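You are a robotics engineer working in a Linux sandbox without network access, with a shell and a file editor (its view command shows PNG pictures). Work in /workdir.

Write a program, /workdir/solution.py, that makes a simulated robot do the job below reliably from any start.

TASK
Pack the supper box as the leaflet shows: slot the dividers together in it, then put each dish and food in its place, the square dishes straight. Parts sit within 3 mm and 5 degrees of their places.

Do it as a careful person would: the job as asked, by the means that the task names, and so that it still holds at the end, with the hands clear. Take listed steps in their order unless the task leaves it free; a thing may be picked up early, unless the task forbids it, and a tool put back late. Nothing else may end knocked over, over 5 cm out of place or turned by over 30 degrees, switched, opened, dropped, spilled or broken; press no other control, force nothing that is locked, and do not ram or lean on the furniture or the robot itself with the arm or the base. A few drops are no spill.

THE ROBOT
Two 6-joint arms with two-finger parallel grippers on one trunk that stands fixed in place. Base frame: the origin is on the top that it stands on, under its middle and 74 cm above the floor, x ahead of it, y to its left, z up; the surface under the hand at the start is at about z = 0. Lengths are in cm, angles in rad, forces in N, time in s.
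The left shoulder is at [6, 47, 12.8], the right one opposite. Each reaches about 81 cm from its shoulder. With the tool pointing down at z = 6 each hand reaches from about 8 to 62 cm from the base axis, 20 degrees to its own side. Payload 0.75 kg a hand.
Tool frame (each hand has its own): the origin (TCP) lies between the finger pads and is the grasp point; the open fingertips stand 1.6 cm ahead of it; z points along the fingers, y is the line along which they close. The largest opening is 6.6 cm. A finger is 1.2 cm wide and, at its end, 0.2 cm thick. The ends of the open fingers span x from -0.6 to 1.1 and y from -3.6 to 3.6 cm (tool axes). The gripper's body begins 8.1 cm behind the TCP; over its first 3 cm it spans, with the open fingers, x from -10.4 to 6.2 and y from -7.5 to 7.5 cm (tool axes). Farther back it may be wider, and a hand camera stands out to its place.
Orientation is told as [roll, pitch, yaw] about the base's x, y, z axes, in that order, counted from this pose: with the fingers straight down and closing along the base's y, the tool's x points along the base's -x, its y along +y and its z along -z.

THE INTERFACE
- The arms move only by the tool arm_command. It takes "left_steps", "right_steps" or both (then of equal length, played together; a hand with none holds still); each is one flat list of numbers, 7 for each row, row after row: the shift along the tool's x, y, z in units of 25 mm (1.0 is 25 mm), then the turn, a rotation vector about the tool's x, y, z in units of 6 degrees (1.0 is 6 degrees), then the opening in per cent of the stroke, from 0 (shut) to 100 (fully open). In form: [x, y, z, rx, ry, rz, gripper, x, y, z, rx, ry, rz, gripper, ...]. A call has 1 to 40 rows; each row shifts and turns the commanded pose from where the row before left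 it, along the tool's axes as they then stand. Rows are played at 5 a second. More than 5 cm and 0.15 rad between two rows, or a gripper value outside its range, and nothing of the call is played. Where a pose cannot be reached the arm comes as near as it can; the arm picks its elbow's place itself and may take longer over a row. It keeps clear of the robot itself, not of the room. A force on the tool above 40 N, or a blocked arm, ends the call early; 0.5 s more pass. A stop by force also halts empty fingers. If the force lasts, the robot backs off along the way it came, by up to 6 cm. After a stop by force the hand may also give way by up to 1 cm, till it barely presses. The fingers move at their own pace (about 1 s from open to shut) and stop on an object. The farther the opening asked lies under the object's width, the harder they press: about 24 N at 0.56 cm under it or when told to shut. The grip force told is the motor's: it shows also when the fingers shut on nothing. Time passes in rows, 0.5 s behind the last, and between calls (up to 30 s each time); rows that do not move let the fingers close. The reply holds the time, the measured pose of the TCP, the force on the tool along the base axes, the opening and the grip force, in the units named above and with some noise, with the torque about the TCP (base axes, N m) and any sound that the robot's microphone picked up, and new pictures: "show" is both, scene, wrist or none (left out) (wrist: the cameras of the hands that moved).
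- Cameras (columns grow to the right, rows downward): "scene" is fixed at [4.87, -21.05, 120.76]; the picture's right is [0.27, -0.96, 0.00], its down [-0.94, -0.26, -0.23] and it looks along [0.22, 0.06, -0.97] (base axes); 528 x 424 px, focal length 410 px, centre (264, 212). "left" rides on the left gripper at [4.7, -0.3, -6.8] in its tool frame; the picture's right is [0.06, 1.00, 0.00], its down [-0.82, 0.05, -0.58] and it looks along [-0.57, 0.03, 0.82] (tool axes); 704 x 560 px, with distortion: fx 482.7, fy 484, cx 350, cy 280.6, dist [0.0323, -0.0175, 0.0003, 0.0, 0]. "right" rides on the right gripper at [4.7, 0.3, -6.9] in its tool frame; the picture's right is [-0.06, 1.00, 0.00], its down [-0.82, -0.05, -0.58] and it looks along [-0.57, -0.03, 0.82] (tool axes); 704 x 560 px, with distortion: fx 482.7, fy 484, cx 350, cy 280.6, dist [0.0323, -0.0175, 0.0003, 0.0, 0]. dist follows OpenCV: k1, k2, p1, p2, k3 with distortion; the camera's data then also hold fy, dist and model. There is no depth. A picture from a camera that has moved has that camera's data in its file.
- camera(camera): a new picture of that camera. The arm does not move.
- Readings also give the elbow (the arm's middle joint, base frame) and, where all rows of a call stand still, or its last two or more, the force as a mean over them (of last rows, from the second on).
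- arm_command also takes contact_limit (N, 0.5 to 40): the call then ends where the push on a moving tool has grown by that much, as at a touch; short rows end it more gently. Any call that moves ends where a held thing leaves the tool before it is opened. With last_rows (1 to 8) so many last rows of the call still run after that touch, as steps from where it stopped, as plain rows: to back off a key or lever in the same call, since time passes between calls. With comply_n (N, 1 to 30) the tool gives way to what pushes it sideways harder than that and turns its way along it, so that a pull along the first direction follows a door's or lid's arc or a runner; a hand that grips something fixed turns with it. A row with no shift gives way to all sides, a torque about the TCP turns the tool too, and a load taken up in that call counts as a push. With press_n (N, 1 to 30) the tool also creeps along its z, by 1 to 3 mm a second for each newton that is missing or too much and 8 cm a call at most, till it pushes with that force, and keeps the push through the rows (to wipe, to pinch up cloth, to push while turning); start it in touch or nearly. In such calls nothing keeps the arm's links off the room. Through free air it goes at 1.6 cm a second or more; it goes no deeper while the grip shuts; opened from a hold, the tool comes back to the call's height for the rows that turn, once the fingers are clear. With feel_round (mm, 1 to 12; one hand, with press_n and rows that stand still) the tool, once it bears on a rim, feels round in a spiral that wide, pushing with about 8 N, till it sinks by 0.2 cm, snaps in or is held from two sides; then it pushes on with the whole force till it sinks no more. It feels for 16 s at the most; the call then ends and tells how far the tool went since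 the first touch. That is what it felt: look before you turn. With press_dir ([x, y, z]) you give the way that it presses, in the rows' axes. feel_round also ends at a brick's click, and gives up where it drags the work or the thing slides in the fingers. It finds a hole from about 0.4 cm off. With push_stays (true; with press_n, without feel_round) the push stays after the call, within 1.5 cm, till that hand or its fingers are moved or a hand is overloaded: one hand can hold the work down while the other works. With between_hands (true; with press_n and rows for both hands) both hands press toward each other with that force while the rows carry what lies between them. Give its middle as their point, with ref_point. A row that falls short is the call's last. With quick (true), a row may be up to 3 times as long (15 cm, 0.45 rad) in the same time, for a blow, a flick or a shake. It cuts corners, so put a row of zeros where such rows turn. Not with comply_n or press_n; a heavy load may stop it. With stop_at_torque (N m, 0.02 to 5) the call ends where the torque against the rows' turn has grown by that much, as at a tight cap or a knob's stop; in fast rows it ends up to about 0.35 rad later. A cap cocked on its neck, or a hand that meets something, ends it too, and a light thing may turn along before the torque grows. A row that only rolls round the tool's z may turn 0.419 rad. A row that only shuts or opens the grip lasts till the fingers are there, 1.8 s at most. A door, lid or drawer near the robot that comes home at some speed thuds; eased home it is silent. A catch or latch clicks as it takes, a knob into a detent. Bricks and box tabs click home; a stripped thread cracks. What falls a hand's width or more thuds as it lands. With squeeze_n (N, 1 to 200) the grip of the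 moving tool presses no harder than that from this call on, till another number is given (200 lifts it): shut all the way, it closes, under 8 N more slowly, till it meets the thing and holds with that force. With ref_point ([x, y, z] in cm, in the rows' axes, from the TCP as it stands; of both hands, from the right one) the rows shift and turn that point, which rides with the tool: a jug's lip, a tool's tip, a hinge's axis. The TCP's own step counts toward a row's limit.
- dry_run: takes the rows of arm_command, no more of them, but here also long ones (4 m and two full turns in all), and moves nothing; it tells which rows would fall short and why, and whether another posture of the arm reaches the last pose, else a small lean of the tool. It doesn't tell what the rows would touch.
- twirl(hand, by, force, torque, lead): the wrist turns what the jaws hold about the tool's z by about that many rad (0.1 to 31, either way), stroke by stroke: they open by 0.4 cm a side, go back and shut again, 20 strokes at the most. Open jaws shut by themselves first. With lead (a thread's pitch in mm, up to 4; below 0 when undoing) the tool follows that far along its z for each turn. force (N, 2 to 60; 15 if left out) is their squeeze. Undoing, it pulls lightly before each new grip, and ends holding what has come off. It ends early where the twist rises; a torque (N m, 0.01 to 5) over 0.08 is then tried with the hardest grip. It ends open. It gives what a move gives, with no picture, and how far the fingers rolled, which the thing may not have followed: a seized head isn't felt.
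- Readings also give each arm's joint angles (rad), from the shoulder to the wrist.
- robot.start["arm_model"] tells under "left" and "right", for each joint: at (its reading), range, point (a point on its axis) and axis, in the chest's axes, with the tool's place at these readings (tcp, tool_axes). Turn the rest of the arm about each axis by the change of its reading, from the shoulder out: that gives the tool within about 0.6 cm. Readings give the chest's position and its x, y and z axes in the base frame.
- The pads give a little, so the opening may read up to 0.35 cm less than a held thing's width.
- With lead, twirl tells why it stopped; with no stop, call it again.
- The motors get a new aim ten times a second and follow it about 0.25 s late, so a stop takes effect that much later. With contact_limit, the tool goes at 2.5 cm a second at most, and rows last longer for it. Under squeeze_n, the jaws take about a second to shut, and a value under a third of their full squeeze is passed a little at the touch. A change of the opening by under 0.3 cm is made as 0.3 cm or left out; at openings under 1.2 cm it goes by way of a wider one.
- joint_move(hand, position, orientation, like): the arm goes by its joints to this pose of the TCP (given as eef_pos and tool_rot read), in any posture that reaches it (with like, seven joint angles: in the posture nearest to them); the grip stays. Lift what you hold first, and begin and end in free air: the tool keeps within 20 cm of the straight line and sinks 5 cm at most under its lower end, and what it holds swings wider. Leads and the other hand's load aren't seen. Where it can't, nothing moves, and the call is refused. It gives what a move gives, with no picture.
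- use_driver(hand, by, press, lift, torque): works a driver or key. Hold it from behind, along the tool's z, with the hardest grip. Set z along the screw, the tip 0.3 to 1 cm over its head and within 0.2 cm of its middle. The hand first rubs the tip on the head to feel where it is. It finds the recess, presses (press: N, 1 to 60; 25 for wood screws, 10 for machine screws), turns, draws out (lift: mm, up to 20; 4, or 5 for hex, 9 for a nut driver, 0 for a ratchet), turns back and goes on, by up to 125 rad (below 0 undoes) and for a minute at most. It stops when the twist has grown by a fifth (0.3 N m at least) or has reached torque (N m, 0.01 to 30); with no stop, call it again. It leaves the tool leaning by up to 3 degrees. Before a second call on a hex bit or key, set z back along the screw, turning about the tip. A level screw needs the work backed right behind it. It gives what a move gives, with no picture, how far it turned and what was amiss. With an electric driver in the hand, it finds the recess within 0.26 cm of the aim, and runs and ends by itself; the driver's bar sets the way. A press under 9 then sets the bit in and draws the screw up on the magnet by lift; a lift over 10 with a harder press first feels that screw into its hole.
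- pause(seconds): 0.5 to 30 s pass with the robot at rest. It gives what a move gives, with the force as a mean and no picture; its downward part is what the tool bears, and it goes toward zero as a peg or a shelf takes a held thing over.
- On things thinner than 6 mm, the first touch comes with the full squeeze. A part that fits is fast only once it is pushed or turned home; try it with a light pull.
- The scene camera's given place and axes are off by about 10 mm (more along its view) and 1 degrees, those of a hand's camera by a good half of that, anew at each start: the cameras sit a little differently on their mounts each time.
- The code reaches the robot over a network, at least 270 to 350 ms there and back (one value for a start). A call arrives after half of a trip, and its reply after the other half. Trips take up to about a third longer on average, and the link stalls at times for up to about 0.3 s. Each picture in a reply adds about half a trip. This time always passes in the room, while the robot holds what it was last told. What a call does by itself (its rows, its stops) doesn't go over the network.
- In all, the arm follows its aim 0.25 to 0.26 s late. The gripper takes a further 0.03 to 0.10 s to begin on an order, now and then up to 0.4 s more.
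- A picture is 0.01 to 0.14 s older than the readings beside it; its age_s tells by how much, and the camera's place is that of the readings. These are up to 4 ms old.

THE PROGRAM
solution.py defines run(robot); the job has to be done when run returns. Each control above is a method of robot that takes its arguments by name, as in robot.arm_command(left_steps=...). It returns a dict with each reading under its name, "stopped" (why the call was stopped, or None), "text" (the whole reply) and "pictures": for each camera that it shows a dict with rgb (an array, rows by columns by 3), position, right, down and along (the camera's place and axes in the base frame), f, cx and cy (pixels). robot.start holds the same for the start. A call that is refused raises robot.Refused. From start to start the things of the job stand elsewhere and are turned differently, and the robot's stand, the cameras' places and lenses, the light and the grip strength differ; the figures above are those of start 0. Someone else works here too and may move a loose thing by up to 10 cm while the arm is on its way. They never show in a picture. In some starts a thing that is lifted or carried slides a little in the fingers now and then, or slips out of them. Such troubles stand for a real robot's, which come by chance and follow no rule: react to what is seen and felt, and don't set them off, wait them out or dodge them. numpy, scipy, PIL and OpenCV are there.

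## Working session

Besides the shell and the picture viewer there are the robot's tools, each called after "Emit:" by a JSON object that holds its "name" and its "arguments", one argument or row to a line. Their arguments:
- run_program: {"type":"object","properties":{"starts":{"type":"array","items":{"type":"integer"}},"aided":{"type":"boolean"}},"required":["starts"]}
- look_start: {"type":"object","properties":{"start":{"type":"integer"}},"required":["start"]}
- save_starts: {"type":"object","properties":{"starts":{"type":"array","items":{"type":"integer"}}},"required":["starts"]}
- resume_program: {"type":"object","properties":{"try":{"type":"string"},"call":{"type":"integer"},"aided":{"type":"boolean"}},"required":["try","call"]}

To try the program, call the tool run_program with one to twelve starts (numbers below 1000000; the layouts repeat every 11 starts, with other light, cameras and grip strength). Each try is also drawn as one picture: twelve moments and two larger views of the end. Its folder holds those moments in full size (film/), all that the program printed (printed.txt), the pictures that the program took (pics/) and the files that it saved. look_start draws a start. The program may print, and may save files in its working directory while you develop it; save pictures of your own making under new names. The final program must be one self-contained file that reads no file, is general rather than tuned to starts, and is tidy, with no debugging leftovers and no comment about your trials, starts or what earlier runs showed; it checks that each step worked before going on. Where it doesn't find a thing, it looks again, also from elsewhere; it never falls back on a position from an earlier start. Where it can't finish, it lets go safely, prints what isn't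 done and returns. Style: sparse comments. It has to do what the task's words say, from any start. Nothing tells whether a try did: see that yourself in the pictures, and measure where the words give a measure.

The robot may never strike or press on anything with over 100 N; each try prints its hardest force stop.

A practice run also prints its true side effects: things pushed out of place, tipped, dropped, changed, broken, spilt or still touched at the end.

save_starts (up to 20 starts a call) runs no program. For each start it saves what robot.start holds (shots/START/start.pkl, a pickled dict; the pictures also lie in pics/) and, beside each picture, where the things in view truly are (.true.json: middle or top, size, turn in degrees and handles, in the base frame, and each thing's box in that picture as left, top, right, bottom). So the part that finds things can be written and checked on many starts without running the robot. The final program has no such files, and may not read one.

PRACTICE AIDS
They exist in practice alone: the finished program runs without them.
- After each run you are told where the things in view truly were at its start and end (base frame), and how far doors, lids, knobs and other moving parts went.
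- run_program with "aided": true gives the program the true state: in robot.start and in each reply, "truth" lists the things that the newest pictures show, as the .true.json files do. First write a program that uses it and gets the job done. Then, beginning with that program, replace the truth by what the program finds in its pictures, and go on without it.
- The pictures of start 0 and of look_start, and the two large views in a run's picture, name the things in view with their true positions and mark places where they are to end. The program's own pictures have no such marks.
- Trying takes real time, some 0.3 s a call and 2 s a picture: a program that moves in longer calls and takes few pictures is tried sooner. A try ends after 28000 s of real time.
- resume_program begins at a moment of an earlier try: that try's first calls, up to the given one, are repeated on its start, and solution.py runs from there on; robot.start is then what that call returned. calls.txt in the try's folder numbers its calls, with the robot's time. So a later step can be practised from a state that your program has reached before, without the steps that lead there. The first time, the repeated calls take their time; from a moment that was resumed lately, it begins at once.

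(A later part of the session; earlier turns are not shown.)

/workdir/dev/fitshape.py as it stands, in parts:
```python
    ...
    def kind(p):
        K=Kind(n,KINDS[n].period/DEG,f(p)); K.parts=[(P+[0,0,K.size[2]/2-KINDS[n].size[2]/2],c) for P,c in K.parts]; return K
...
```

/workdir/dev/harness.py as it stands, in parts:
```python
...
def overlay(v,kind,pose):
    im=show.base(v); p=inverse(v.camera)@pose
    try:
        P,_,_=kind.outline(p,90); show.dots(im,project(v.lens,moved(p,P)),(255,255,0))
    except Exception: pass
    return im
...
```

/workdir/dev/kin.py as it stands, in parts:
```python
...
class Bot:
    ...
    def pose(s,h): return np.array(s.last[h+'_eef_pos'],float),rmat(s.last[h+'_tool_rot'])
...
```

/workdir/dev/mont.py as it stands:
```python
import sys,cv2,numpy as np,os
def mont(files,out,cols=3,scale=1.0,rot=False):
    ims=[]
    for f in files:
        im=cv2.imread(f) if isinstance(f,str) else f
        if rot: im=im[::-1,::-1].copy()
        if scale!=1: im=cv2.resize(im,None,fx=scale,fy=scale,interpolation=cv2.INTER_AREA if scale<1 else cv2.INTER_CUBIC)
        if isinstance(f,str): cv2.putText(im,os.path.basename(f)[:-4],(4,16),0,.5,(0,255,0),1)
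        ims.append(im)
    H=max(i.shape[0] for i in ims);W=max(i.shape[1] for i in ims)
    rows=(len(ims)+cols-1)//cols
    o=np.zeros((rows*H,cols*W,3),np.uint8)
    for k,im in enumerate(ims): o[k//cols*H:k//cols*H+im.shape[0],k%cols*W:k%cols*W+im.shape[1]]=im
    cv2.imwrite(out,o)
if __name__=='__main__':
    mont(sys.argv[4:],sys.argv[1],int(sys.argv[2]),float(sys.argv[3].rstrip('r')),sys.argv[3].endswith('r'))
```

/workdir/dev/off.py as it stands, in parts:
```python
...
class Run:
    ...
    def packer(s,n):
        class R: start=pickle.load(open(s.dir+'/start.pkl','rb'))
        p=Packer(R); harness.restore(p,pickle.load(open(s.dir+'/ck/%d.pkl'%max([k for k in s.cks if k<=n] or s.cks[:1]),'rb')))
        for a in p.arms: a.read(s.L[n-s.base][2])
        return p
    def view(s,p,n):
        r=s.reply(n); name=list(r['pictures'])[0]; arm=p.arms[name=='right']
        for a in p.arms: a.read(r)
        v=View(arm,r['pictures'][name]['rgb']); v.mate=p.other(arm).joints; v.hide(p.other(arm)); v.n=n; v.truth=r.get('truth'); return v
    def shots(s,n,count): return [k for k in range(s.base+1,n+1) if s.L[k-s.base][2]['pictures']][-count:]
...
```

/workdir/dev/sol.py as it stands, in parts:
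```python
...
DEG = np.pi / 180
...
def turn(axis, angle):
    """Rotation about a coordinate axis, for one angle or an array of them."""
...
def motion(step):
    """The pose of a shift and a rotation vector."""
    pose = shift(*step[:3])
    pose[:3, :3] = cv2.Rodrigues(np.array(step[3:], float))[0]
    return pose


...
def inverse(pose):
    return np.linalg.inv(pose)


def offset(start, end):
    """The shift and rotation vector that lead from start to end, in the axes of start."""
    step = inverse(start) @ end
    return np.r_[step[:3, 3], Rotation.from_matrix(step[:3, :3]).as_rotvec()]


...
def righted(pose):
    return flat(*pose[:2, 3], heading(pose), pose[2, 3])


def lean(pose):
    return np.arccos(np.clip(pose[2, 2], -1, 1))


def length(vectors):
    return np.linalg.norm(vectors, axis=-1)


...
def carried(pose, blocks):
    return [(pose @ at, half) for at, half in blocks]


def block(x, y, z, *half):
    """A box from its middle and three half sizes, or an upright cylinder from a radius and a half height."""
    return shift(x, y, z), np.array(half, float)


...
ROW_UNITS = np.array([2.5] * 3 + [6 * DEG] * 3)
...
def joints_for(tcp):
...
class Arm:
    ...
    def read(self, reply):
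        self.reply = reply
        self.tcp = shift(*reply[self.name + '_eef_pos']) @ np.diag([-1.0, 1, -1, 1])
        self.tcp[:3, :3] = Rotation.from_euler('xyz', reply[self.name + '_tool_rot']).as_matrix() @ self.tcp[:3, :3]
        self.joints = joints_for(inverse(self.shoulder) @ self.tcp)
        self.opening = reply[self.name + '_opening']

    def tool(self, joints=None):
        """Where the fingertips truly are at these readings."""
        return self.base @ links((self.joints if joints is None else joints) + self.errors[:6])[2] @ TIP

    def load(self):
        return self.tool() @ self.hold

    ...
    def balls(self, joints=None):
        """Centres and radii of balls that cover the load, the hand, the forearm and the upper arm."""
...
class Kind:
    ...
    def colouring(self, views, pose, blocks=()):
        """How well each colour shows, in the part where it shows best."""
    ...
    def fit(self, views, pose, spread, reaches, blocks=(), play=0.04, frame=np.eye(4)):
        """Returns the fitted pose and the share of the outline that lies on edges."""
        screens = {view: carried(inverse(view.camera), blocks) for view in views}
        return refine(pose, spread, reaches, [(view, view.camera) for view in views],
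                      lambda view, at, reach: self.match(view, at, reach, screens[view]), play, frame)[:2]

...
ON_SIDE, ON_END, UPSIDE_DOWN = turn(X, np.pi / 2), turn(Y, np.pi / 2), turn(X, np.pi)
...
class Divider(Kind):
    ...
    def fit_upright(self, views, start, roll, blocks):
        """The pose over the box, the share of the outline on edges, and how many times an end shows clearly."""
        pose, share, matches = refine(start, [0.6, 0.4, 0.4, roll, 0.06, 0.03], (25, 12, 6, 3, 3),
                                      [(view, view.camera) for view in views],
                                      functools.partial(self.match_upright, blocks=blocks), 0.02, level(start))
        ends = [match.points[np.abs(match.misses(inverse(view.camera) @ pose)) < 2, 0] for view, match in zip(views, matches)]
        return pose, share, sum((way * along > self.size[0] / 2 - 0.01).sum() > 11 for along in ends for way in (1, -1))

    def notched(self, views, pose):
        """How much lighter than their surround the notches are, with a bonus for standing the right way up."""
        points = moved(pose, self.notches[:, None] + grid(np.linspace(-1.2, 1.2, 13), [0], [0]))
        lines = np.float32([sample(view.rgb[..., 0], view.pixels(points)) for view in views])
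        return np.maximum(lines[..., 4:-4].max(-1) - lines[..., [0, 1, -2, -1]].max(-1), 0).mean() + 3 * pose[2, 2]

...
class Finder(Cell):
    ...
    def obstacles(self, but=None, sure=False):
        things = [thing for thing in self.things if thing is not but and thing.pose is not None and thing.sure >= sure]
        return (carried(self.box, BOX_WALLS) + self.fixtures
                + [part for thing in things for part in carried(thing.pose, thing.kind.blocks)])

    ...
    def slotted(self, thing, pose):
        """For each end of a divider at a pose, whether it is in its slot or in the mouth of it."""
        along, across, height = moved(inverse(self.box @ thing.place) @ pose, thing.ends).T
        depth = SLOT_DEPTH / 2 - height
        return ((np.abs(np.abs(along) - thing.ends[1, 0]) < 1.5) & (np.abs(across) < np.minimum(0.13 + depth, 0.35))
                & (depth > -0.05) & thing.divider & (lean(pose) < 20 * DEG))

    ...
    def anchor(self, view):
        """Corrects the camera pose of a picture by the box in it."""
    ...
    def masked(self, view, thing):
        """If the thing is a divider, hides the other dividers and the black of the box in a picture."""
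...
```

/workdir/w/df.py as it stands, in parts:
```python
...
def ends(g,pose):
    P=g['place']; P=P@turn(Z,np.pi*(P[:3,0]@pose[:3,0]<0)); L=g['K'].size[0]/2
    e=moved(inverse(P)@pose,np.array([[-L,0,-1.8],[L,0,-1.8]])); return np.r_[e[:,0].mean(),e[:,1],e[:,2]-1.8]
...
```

```bash
cd /workdir && cat > w/t.py <<'E'
exec(open('/workdir/dev/off.py').read())
R=Run('052_start76')
for n in range(31,40):
    r=R.L[n]; d=r[2]; kw=r[1]
    print(n,{k:(len(v)//7 if 'steps' in k else v) for k,v in kw.items()},d['left_eef_pos'],d['right_eef_pos'],d['left_ft_force'],d['right_ft_force'],[(t['name'][:9],t['centre'],t['yaw']) for t in d.get('truth') or [] if t['name'] in('lacquer supper box','long divider','little blue bowl')])
p=R.packer(33)
for a in p.arms: a.read(R.L[33][2])
kw=R.L[34][1]; name=[k for k in kw if 'steps' in k][0][:-6]; arm=p.arms[name=='right']
aim=arm.aim
for row in np.reshape(kw[name+'_steps'],(-1,7)):
    aim=aim@motion(row[:6]*ROW_UNITS); j=joints_for(inverse(arm.shoulder)@aim); c,r=arm.balls(j); print(arm.tool(j)[:3,3],(c[:,2]-r).min())
E
python3 w/t.py; grep -il "someone\|moved by" runs/05*/printed.txt | head; ls runs/052_start76
```

```text
31 {'left_steps': 1, 'show': 'wrist'} [31.52, 9.02, 18.66] [30.08, -46.93, 25.89] [-3.1, 2.4, -1.3] [-1.0, 0.2, -0.4] [('lacquer s', [31.5, -14.6, 2.2], -32.0), ('long divi', [27.3, 2.6, 2.1], -19.0), ('little bl', [20.8, 6.9, 1.3], 92.0)]
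32 {'left_steps': 35} [22.13, -6.23, 16.32] [30.08, -46.94, 25.89] [0.3, 6.8, -1.2] [0.6, -1.6, -0.3] [('lacquer s', [31.5, -14.6, 2.2], -32.0), ('long divi', [27.3, 2.6, 2.1], -19.0), ('little bl', [20.8, 6.9, 1.3], 92.0)]
33 {'left_steps': 1, 'show': 'wrist'} [22.17, -6.28, 16.35] [30.07, -46.94, 25.89] [-1.3, 6.7, -0.9] [0.1, -0.5, 0.2] [('lacquer s', [31.5, -14.6, 2.2], -32.0), ('long divi', [27.3, 2.6, 2.1], -19.0), ('little bl', [20.8, 6.9, 1.3], 92.0)]
34 {'left_steps': 30} [21.83, 4.22, 10.42] [30.07, -46.94, 25.89] [0.8, -4.4, -1.4] [-0.2, -0.4, 0.5] [('lacquer s', [26.2, -14.9, 2.2], -33.0), ('long divi', [27.3, 2.6, 2.1], -19.0), ('little bl', [20.8, 6.9, 1.3], 92.0)]
35 {'left_steps': 7} [22.58, 3.55, 10.93] [30.07, -46.94, 25.89] [-0.6, 3.5, 0.7] [-0.9, 0.9, -0.6] [('lacquer s', [26.2, -14.9, 2.2], -33.0), ('long divi', [27.3, 2.6, 2.1], -19.0), ('little bl', [20.8, 6.9, 1.3], 92.0)]
36 {'left_steps': 7} [21.39, 4.44, 10.74] [30.07, -46.94, 25.89] [0.0, -3.8, -0.8] [-0.6, -0.4, 1.1] [('lacquer s', [26.2, -14.9, 2.2], -33.0), ('long divi', [27.3, 2.6, 2.1], -19.0), ('little bl', [20.8, 6.9, 1.3], 92.0)]
37 {'left_steps': 7} [21.57, 4.56, 6.99] [30.07, -46.94, 25.89] [-0.8, 0.8, -0.4] [0.1, 0.1, -0.4] [('lacquer s', [26.2, -14.9, 2.2], -33.0), ('long divi', [27.3, 2.6, 2.1], -19.0), ('little bl', [20.8, 6.9, 1.3], 92.0)]
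38 {'left_steps': 1, 'show': 'wrist'} [21.57, 4.57, 6.95] [30.07, -46.94, 25.89] [0.0, 0.9, 0.3] [0.1, 0.3, 0.4] [('lacquer s', [26.2, -14.9, 2.2], -33.0), ('long divi', [27.3, 2.6, 2.1], -19.0), ('little bl', [20.8, 6.9, 1.3], 92.0)]
39 {'left_steps': 6} [21.91, 4.52, 6.84] [30.07, -46.94, 25.89] [0.5, -1.6, 1.3] [-0.6, -1.1, 0.0] [('lacquer s', [26.2, -14.9, 2.2], -33.0), ('long divi', [27.3, 2.6, 2.1], -19.0), ('little bl', [20.8, 6.9, 1.3], 92.0)]
[23.42 -7.03 16.13] 11.06704149319849
[23.53 -6.85 16.03] 11.124792701104875
[23.62 -6.64 15.92] 11.181827309083642
[23.71 -6.42 15.79] 11.238129459551123
[23.79 -6.18 15.66] 11.293724186956927
[23.85 -5.91 15.51] 11.348591416536914
[23.91 -5.64 15.36] 11.402716030992526
[23.95 -5.34 15.19] 11.456053722882857
[23.98 -5.03 15.  ] 11.508608050015432
[24.   -4.71 14.81] 11.560382320898132
[24.01 -4.37 14.61] 11.61134992251661
[24.01 -4.02 14.39] 11.661484494089482
[23.99 -3.65 14.16] 11.710799600858593
[23.96 -3.28 13.92] 11.759260857614557
[23.93 -2.9  13.67] 11.80689133615967
[23.88 -2.5  13.41] 11.414135015688089
[23.82 -2.1  13.15] 11.048477534360488
[23.75 -1.68 12.87] 10.717768358371185
[23.67 -1.26 12.59] 10.423941074143858
[23.58 -0.84 12.3 ] 10.167308795807926
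[23.48 -0.4  12.01] 9.869655001507494
[23.38  0.04 11.71] 9.60188439614249
[23.26  0.49 11.41] 9.37236208453772
[23.15  0.95 11.1 ] 9.180035807256951
[23.02  1.42 10.79] 9.02266326896871
[22.89  1.89 10.48] 8.897309461978473
[22.75  2.37 10.17] 8.800535426353118
[22.61  2.86  9.86] 8.727332951855123
[22.47  3.36  9.54] 8.673587968931608
[22.32  3.87  9.23] 8.633095113309672
calls.txt
ck
film
film.png
log.txt
ov
pics
printed.txt
rec.pkl
solution.py
start.pkl
```

```bash
cd /workdir && v(){ awk -v a=$2 -v b=$3 '$1>=a && $1<=b' runs/052_start$1/log.txt | grep -vE " (swing|trim|settle|step|anchor|press) " | awk '{$2="";$3="";print}' | cut -c1-170; echo; }; v 70 245 470; cat > w/t.py <<'E'
exec(open('/workdir/dev/off.py').read())
import re
for d in sorted(glob.glob('/workdir/runs/052_*')):
    R=Run(os.path.basename(d)); log=open(d+'/log.txt').read().splitlines()
    for l in log:
        w=l.split()
        if w[3]=='watch' and 'divider' in l and '<' in w[7]:
            n=int(w[0]); p=R.packer(n); V=[R.view(p,k) for k in R.shots(n,2)]; arm=[a for a in p.arms if a.held][0]; kind=arm.held.kind
            seen,share=kind.fit(V,arm.load(),[0.5, 0.5, 0.4, 0.05, 0.05, 0.03], (30, 14, 6, 3, 3), play=0.1)
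            print(d[-2:],n,kind.name,'%.2f'%share,'%.0f'%(lean(seen)/DEG),w[-1],'%.1f %.1f'%(kind.notched(V,seen),kind.notched(V,seen@UPSIDE_DOWN)))
E
python3 w/t.py;  python3 - <<'E'
import cv2,numpy as np,glob
f=['/workdir/runs/052_start72/ov/322_examine.jpg','/workdir/runs/052_start69/ov/182_examine.jpg']
a=[cv2.imread(x) for x in f]
w=1600; cv2.imwrite('/workdir/w/a.jpg',np.vstack([cv2.resize(i,(w,int(i.shape[0]*w/i.shape[1]))) for i in a]))
E
```

```text
245   PRINT Packing the short divider: the right arm was stopped (stopped in row 2 (right hand): the force on the tool passed its limit at 40 N (the readings are from aft
252   examine short divider 0.72 <31.56 -11.58 2.55 y-110.2 t159.9> TRUE d[ 0.42 -0.52 -0.15] y0.2 t0
252   miss short divider [-0.39 0.51 0.15] [-159.88 0.19 -0.24] 1
260   examine short divider 0.64 <44.65 9.93 1.55 y-100.7 t85.9> TRUE d[-0.16 -0.05 -0.05] y-0.3 t90
260   miss short divider [-25.08 5.45 -0.85] [-86.15 -0.7 13.29] 1
260   choose short divider 10.48 14.34 left 32.44 [-5.9 0.11 -0. ] 3.60
265   take short divider 0.93 1.00 <44.73 9.87 1.51 y-100.9 t86.2> [ 0.05 0.04 0.09 -0.01 0. -0. ] TRUE d[-0.21 -0.14 -0.01] y-0.1 t90
269   gripped 3.48 3.60 [ 0.08 0.08 0.06 0. -0. -0.01]
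270   deliver short divider left inf -1.00
270   meeting 0.57 4.22 [ 26.42 -11.99 27.22] 36.94
277   watch short divider 0.95 <25.79 -11.61 27.42 y-89.6 t36.4> [-0.23 0.07 -0.15] [-1.58 -0.04 0.08] TRUE d[ 0.09 -0.16 0.08] y0.6 t37
282   take short divider 0.97 1.00 <25.69 -11.56 27.40 y-89.8 t36.4> [-0.03 -0.1 -0.05 0. -0. -0. ] TRUE d[ 0.04 -0.06 0.2 ] y0.8 t37
287   gripped 0.53 0.60 [ 0.11 0.03 0.13 0.01 -0.01 0. ]
289   deliver short divider right 0.51 0.45
299   watch short divider 0.83 2 3 <30.98 -11.76 9.23 y-108.9 t0.6> [[-0.2 -0.05 0.2 ] [-0.2 -0.06 0.28]] TRUE d[-0.08 0.03 -0.03] y0.9 t1
308   watch short divider 0.79 2 3 <31.20 -11.43 6.74 y-110.0 t0.7> [[-0.2 0.03 -0.06] [-0.21 -0.01 0.03]] TRUE d[0.15 0.05 0.06] y0.1 t1
325   watch short divider 0.83 2 3 <31.04 -11.80 6.77 y-110.2 t1.7> [[ 0.03 0.09 -0.01] [ 0.03 0.05 0.02]] TRUE d[ 0.16 0.08 -0.07] y0.2 t1
335   ends before [[-8.92 -0.04 0.51] [ 8.88 0. 0.76]]
342   watch short divider 0.94 2 3 <30.95 -11.71 6.03 y-109.7 t0.1> [[ 0.1 -0.11 0.42] [ 0.1 -0.07 0.26]] TRUE d[ 0.02 0.07 -0.03] y0.8 t0
342   ends after [[-8.91 -0.11 0.04] [ 8.89 -0.04 0.05]] [False True]
345   over 14.04 left 30.00 <4.60 -9.30 4.40 y90.0 t150.0>
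358   deliver short divider right 0.07 0.69
368   watch short divider 0.76 3 3 <31.09 -12.39 9.79 y-110.2 t1.8> [[ 0.12 0.15 -0. ] [ 0.12 -0.03 0.03]] TRUE d[-0.05 0.08 -0.09] y0.2 t2
376   watch short divider 0.94 2 3 <31.11 -11.58 6.59 y-109.6 t0.3> [[-0.19 0.02 -0. ] [-0.19 0.04 -0.01]] TRUE d[0.12 0.03 0.01] y0.7 t0
395   watch short divider 0.55 2 3 <31.00 -11.75 6.78 y-110.3 t1.9> [[ 0.05 0.09 -0.1 ] [ 0.04 -0.02 0.4 ]] TRUE d[ 0.14 0.03 -0.18] y0.4 t1
418   ends before [[-8.95 0.05 0.49] [ 8.85 0.04 0.87]]
426   watch short divider 0.91 2 3 <31.00 -11.77 6.01 y-109.7 t0.9> [[ 0.01 -0.01 0.57] [ 0.01 0.07 0.19]] TRUE d[ 0.06 0. -0.01] y0.8 t0
426   ends after [[-8.91 -0.02 -0.01] [ 8.89 0.05 0.03]] [ True True]
442   examine short divider 0.98 <31.03 -11.87 2.36 y-110.2 t0.4> TRUE d[-0.06 -0.04 0.04] y0.4 t0
448   examine short divider 1.00 <30.92 -11.85 5.99 y-109.8 t0.1> TRUE d[-0. -0.01 0.01] y0.8 t0
455   examine short divider 0.95 <30.91 -11.83 5.99 y-109.7 t0.3> TRUE d[-0.02 -0. 0.01] y0.6 t0
455   miss short divider [ 0.06 -0.01 3.59] [-0.32 0.05 0.35] 1
455   seat -0.07 3.59
455   over 0.70 right 0.00 <-4.60 -0.07 4.20 y-180.0 t180.0>

66 149 short divider 0.97 8 t6 37.3 -2.5
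66 286 short divider 0.96 45 t45 137.5 -1.0
67 288 short divider 0.96 42 t43 5.4 -2.2
68 41 long divider 0.93 38 t38 2.6 -0.6
68 296 short divider 0.90 46 t46 39.7 -2.1
68 342 short divider 0.95 25 t25 4.2 1.6
68 363 short divider 0.93 9 t9 96.3 -3.0
69 281 long divider 0.97 34 t34 93.9 -1.7
70 50 long divider 0.95 28 t28 52.3 -2.5
70 277 short divider 0.95 37 t37 60.2 -2.4
70 508 short divider 0.21 41 t39 15.1 25.9
70 522 short divider 0.18 32 t29 2.7 -2.5
70 536 short divider 0.21 28 t21 2.8 5.2
70 550 short divider 0.23 39 t40 2.3 -2.3
70 564 short divider 0.17 26 t30 11.0 -2.0
71 47 long divider 0.96 39 t39 8.8 -1.8
71 358 short divider 0.97 38 t38 4.2 -0.9
72 58 long divider 0.96 40 t40 66.5 -2.1
72 206 short divider 0.97 11 t11 39.9 -2.9
72 339 short divider 0.93 39 t141 2.5 96.7
72 475 short divider 0.99 78 t78 39.8 -0.6
73 49 long divider 0.74 31 t35 56.7 8.1
73 538 short divider 0.74 43 t39 58.4 -1.2
74 50 long divider 0.83 36 t36 43.8 1.6
75 47 long divider 0.78 32 t29 27.0 19.5
75 298 short divider 0.95 36 t36 111.3 -1.3
76 50 long divider 0.97 27 t28 80.1 -2.6
76 204 short divider 0.98 11 t10 107.1 -2.9
76 342 short divider 0.98 34 t33 114.3 -1.3
```

View /workdir/w/a.jpg

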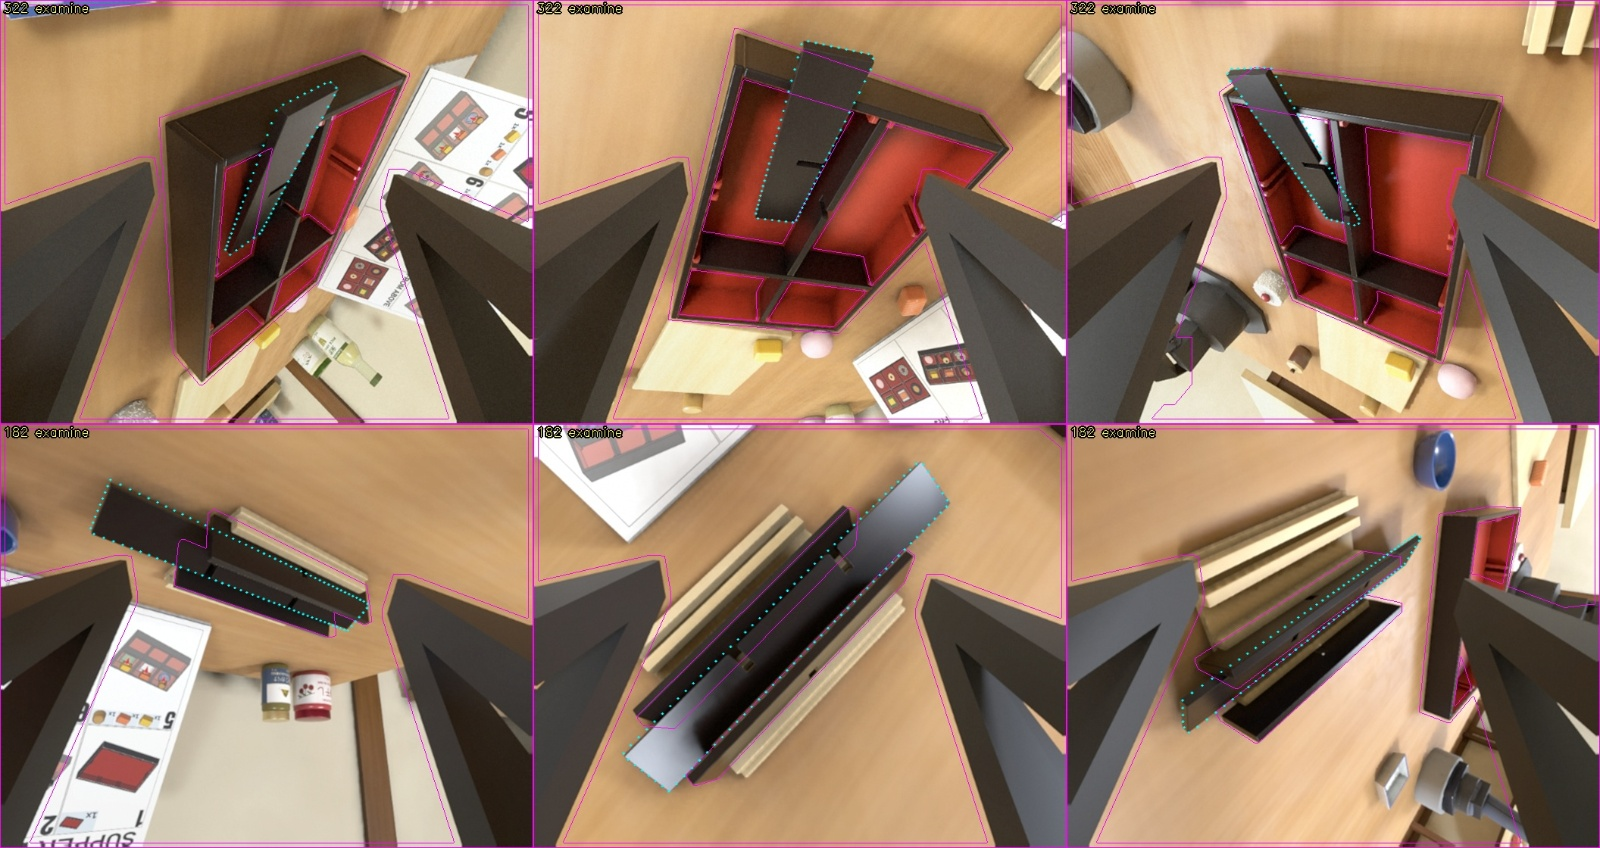

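```bash
cd /workdir && awk '$1>=245 && $1<=260' runs/052_start70/log.txt | cut -c1-200 | grep -v step; cat > w/t.py <<'E'
exec(open('/workdir/dev/off.py').read())
R=Run('052_start70'); p=R.packer(246); thing=p.things[1]; kind=thing.kind; pose=thing.pose
print([t.pose is not None and t.pose[:3,3] for t in p.things[:3]], p.slotted(thing,pose))
V=[R.view(p,k) for k in R.shots(252,3)]
for v in V: p.anchor(v); p.masked(v,thing)
blocks=p.obstacles(thing)
starts = righted(pose) @ turn(Y, -np.arcsin(pose[2, 0])), p.box @ thing.place
ims=[]
for s in starts:
    f,sh,e=kind.fit_upright(V,s,0.01,blocks); print(offset(p.box@thing.place,f),sh,e,kind.colouring(V,f,blocks))
ims+=[harness.overlay(v,kind,f) for v in V]
mont(ims,'/workdir/w/a.jpg',3)
E
python3 w/t.py
```

```text
245 t600 r485 PRINT Packing the short divider: the right arm was stopped (stopped in row 2 (right hand): the force on the tool passed its limit at 40 N (the readings are from after the stop); the comm
248 t608 r492 anchor 0.93 214 [ 0.1 -0.03 0.05] [ 0.09 -0.1 0.01]
250 t613 r497 anchor 0.97 248 [-0.03 0.01 0.04] [ 0.19 -0.03 -0.12]
252 t620 r502 anchor 0.93 205 [-0.08 0.02 0.06] [ 0.18 -0.22 0.13]
252 t620 r504 examine short divider 0.72 <31.56 -11.58 2.55 y-110.2 t159.9> TRUE d[ 0.42 -0.52 -0.15] y0.2 t0
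252 t620 r504 miss short divider [-0.39 0.51 0.15] [-159.88 0.19 -0.24] 1
260 t648 r525 examine short divider 0.64 <44.65 9.93 1.55 y-100.7 t85.9> TRUE d[-0.16 -0.05 -0.05] y-0.3 t90
260 t648 r525 miss short divider [-25.08 5.45 -0.85] [-86.15 -0.7 13.29] 1
260 t648 r525 choose short divider 10.48 14.34 left 32.44 [-5.9 0.11 -0. ] 3.60
[array([ 26.35, -10.09,   2.42]), array([ 30.95, -11.77,   2.41]), array([44.75,  9.94,  1.53])] [ True  True]
[ 0.27 -0.02  0.01  0.01 -0.   -0.  ] 0.4967741935483871 1 1.0
[ 0.27 -0.02  0.01  0.01 -0.   -0.  ] 0.4935483870967742 1 1.0
```

View /workdir/w/a.jpg

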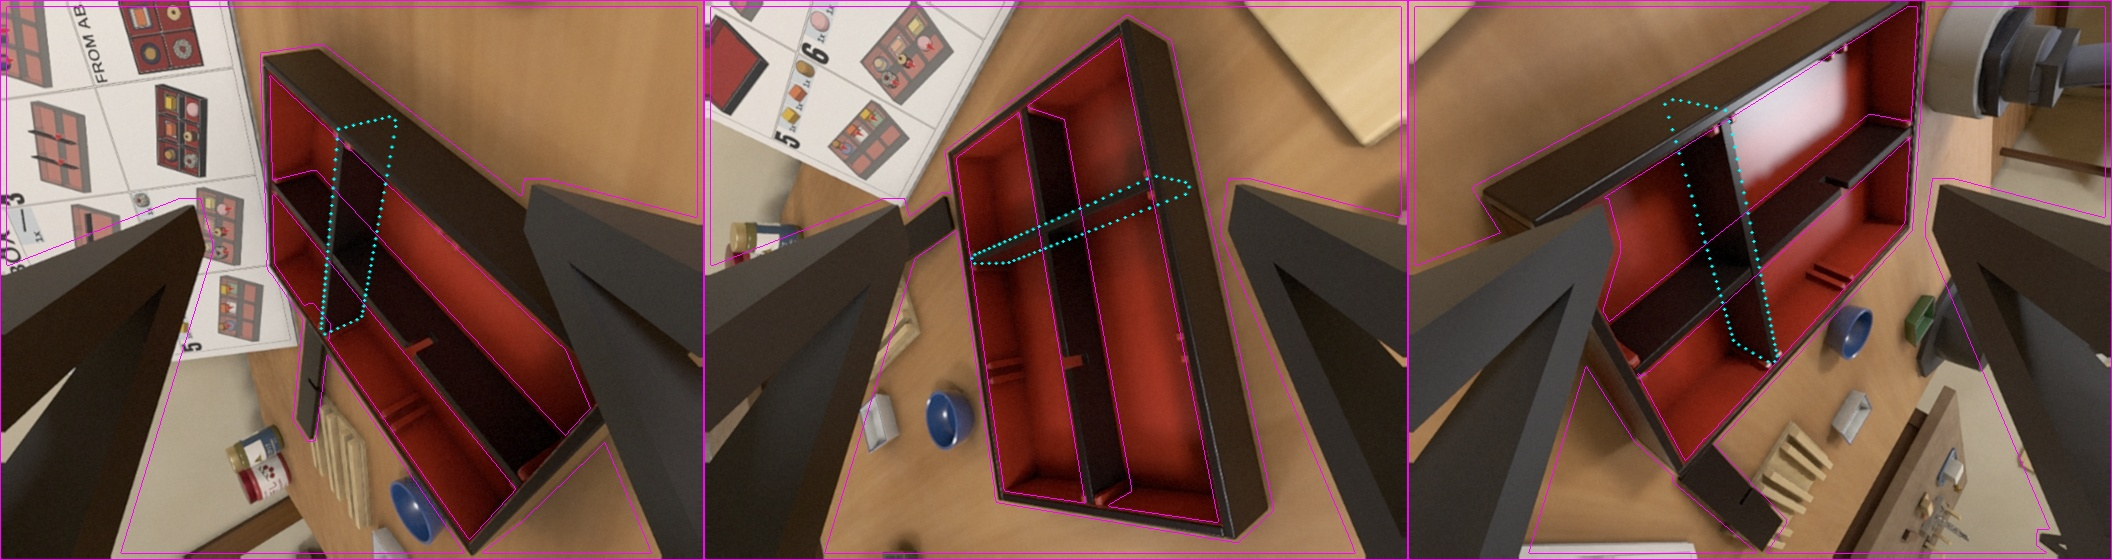

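```bash
cd /workdir && cat > w/t.py <<'E'
exec(open('/workdir/dev/off.py').read())
from multiprocessing import Pool
def one(d):
    R=Run(os.path.basename(d)); log=open(d+'/log.txt').read().splitlines(); out=[]
    for l in log:
        w=l.split()
        if w[3]=='examine' and 'divider' in l and '052' in d:
            n=int(w[0]); p=R.packer(n-1)
            k=[k for k,t in enumerate(p.things[:3]) if not t.done]
            if not k: continue
            thing=p.things[k[0]]; kind=thing.kind; pose=thing.pose
            if pose is None or not p.slotted(thing,pose).any(): continue
            V=[R.view(p,k) for k in R.shots(n,3)]
            try:
                for v in V: p.anchor(v); p.masked(v,thing)
            except Exception as e: continue
            s='%s %d %s'%(d[-2:],n,kind.name[:5])
            for rails in (0,1):
                blocks=p.obstacles(thing)+carried(p.box@thing.place,[block(x,0,0,0.7,0.9,1.8) for x in thing.ends[:,0]])*rails
                starts = righted(pose) @ turn(Y, -np.arcsin(pose[2, 0])), p.box @ thing.place
                fits=[kind.fit_upright(V,st,0.01,blocks) for st in starts]
                sc,f=max([(sh*kind.colouring(V,f,blocks),f) for f,sh,_ in fits],key=first)
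                s+=' | %.2f %s'%(sc,offset(p.box@thing.place,f)[:3])
            T=[t for t in V[-1].truth if t['name']==kind.name]
            t=min(T,key=lambda t:length(t['centre']-f[:3,3])); s+=' true dz %.2f tilt %d'%(t['centre'][2]-2.4,t['tilt'])
            # an empty slot
            if thing is p.things[1]:
                o=p.things[2]; V=[R.view(p,k) for k in R.shots(n,3)]
                for v in V: p.anchor(v); p.masked(v,o)
                blocks=p.obstacles(o)+carried(p.box@o.place,[block(x,0,0,0.7,0.9,1.8) for x in o.ends[:,0]])
                f,sh,_=kind.fit_upright(V,p.box@o.place,0.01,blocks); s+='  empty %.2f'%(sh*kind.colouring(V,f,blocks))
            out.append(s)
    return out
with Pool(4) as P:
    for o in P.map(one,sorted(glob.glob('/workdir/runs/052_*'))): print(*o,sep='\n')
E
nproc; python3 w/t.py
```

```text
2
66 96 long  | 0.82 [ 0.38 -0.03  0.  ] | 0.80 [ 0.01 -0.03  0.01] true dz 0.00 tilt 1
66 215 short | 0.80 [ 0.07 -0.05  1.46] | 0.94 [ 0.05 -0.04  1.46] true dz 1.50 tilt 3  empty 0.00
66 239 short | 0.89 [ 0.36 -0.03  0.01] | 0.88 [-0.05 -0.03  0.  ] true dz 0.00 tilt 0  empty 0.00
66 366 short | 0.94 [0.01 0.04 1.82] | 0.96 [0.01 0.04 1.82] true dz 1.80 tilt 6
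66 391 short | 0.79 [0.36 0.05 0.02] | 0.83 [0.13 0.06 0.01] true dz 0.00 tilt 0
67 94 long  | 0.74 [ 0.34 -0.03  0.04] | 0.78 [ 0.1  -0.03  0.02] true dz 0.00 tilt 0
67 215 short | 0.83 [-0.01 -0.07  1.71] | 0.87 [-0.04 -0.07  1.71] true dz 1.70 tilt 1  empty 0.04
67 238 short | 0.67 [ 0.12 -0.04 -0.  ] | 0.79 [-0.1  -0.05  0.02] true dz 0.00 tilt 0  empty 0.00
67 358 short | 0.77 [-0.03  0.05  1.47] | 0.85 [-0.04  0.06  1.46] true dz 1.50 tilt 2
67 381 short | 0.74 [ 0.35  0.1  -0.  ] | 0.77 [-0.17  0.1  -0.01] true dz 0.00 tilt 0
68 119 long  | 0.81 [-0.31 -0.01  0.02] | 0.88 [ 0.04 -0.01  0.02] true dz 0.00 tilt 0
68 241 short | 0.78 [-0.01 -0.05  2.01] | 0.77 [-0.01 -0.05  2.01] true dz 2.00 tilt 7  empty 0.06
68 271 short | 0.60 [ 0.16 -0.06  0.05] | 0.70 [ 0.03 -0.06  0.03] true dz 0.00 tilt 0  empty 0.05
68 451 short | 0.58 [0.01 0.07 1.72] | 0.67 [0.01 0.08 1.72] true dz 1.80 tilt 1
68 475 short | 0.70 [0.48 0.03 0.12] | 0.68 [0.39 0.02 0.12] true dz 0.10 tilt 2
68 494 short | 0.60 [-0.04  0.03 -0.04] | 0.70 [-0.    0.03 -0.03] true dz 0.00 tilt 0
69 482 long  | 0.86 [ 0.33 -0.03  0.64] | 0.93 [ 0.01 -0.02  0.63] true dz 0.60 tilt 3
69 504 long  | 0.93 [ 0.42 -0.01  0.02] | 0.94 [ 0.01 -0.01  0.01] true dz 0.00 tilt 0
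69 626 short | 0.70 [ 0.23 -0.06  1.3 ] | 0.90 [-0.02 -0.06  1.29] true dz 1.30 tilt 3  empty 0.05
69 648 short | 0.67 [ 0.26 -0.01  0.03] | 0.77 [-0.01 -0.02  0.04] true dz 0.00 tilt 1  empty 0.03
69 739 short | 0.84 [0.06 0.03 1.88] | 0.87 [0.05 0.03 1.88] true dz 1.90 tilt 7
69 765 short | 0.62 [0.2  0.08 0.03] | 0.72 [-0.11  0.06  0.02] true dz 0.00 tilt 0
70 123 long  | 0.72 [ 0.29 -0.01  0.02] | 0.85 [ 0.   -0.01  0.02] true dz 0.00 tilt 1
70 229 short | 0.79 [ 0.36 -0.06  1.21] | 0.85 [ 0.01 -0.07  1.22] true dz 1.20 tilt 3  empty 0.00
70 252 short | 0.50 [ 0.27 -0.02  0.01] | 0.60 [ 0.07 -0.04  0.01] true dz 0.00 tilt 0  empty 0.03
70 442 short | 0.98 [ 0.09  0.03 -0.04] | 0.97 [-0. -0. -0.] true dz 0.00 tilt 0  empty 0.01
70 448 short | 0.36 [ 0.15 -0.03  0.03] | 0.56 [ 0.09 -0.03  0.04] true dz 0.00 tilt 0  empty 0.07
70 455 short | 0.95 [ 0.06 -0.01  3.59] | 0.95 [ 0.06 -0.01  3.59] true dz 3.60 tilt 0  empty 0.01
70 472 short | 0.90 [ 0.12 -0.01  3.6 ] | 0.90 [ 0.12 -0.01  3.6 ] true dz 3.60 tilt 0  empty 0.02
70 489 short | 0.14 [-0.35 -1.08  3.33] | 0.14 [-0.35 -1.08  3.33] true dz 2.20 tilt 87  empty 0.04
71 116 long  | 0.78 [ 0.42 -0.04  0.01] | 0.76 [ 0.05 -0.04  0.01] true dz 0.00 tilt 0
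71 293 short | 0.65 [0.01 0.05 1.68] | 0.72 [-0.08  0.05  1.69] true dz 1.70 tilt 2  empty 0.04
71 315 short | 0.76 [ 0.4  -0.05  0.04] | 0.76 [ 0.34 -0.05  0.03] true dz 0.00 tilt 0  empty 0.02
71 436 short | 0.88 [0.12 0.07 1.93] | 0.93 [-0.07  0.07  1.93] true dz 2.00 tilt 2
71 460 short | 0.79 [0.33 0.05 0.08] | 0.87 [-0.02  0.06  0.07] true dz 0.10 tilt 0
72 132 long  | 0.66 [ 0.42 -0.    0.12] | 0.72 [-0.19 -0.01  0.12] true dz 0.10 tilt 1
72 150 long  | 0.62 [-0.19 -0.04 -0.01] | 0.73 [-0.01 -0.03  0.  ] true dz 0.00 tilt 0
72 273 short | 0.74 [-0.02 -0.04  1.66] | 0.92 [-0.03 -0.03  1.66] true dz 1.70 tilt 1  empty 0.17
72 296 short | 0.59 [ 0.36 -0.03  0.05] | 0.71 [-0.   -0.02  0.06] true dz 0.00 tilt 1  empty 0.05
73 130 long  | 0.74 [ 0.37 -0.02  0.01] | 0.77 [-0.07 -0.01  0.02] true dz 0.00 tilt 0
73 474 short | 0.73 [ 0.04 -0.05  1.67] | 0.88 [-0.05 -0.06  1.66] true dz 1.70 tilt 1  empty 0.03
73 497 short | 0.66 [ 0.22 -0.05 -0.03] | 0.87 [ 0.01 -0.03 -0.02] true dz 0.00 tilt 0  empty 0.07
73 629 short | 0.79 [-0.05  0.1   1.72] | 0.87 [-0.07  0.1   1.72] true dz 1.80 tilt 1
73 651 short | 0.64 [ 0.03  0.04 -0.  ] | 0.80 [ 0.    0.04 -0.01] true dz 0.00 tilt 0
74 189 long  | 0.93 [-0.38 -0.01  0.03] | 0.96 [-0.02 -0.02  0.02] true dz 0.00 tilt 0
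74 300 short | 0.70 [-0.3  -0.04  1.19] | 0.90 [-0.15 -0.04  1.18] true dz 1.20 tilt 3  empty 0.03
74 322 short | 0.56 [ 0.33 -0.09 -0.02] | 0.64 [ 0.   -0.09 -0.03] true dz 0.00 tilt 0  empty 0.01
74 419 short | 0.61 [-0.22  0.12  1.39] | 0.87 [0.   0.11 1.39] true dz 1.40 tilt 2
74 442 short | 0.58 [-0.15  0.03 -0.02] | 0.79 [-0.34  0.02 -0.02] true dz 0.00 tilt 1
75 147 long  | 0.93 [-0.34 -0.    0.04] | 0.95 [0.23 0.   0.01] true dz 0.00 tilt 1
75 230 short | 0.66 [-0.26 -0.06  1.14] | 0.86 [-0.11 -0.05  1.15] true dz 1.20 tilt 3  empty 0.02
75 252 short | 0.63 [ 0.1  -0.09 -0.02] | 0.74 [-0.41 -0.09 -0.01] true dz 0.00 tilt 0  empty 0.00
75 370 short | 0.80 [-0.01  0.12  1.68] | 0.87 [0.01 0.12 1.68] true dz 1.70 tilt 4
75 395 short | 0.66 [-0.02  0.02  0.06] | 0.78 [0.01 0.03 0.06] true dz 0.10 tilt 1
75 416 short | 0.55 [ 0.01  0.01 -0.01] | 0.72 [ 0.01  0.01 -0.02] true dz 0.00 tilt 0
76 151 long  | 0.85 [-0.36 -0.01  0.01] | 0.93 [-0.16 -0.01  0.  ] true dz 0.00 tilt 1
76 271 short | 0.72 [-0.29 -0.02  1.31] | 0.82 [-0.21 -0.02  1.31] true dz 1.40 tilt 4  empty 0.00
76 295 short | 0.85 [-0.44 -0.02 -0.  ] | 0.85 [-0.1  -0.02 -0.  ] true dz 0.00 tilt 0  empty 0.03
76 411 short | 0.82 [0.09 0.09 1.53] | 0.92 [-0.11  0.09  1.52] true dz 1.60 tilt 2
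76 434 short | 0.79 [0.31 0.08 0.01] | 0.82 [-0.02  0.08  0.  ] true dz 0.00 tilt 1
```

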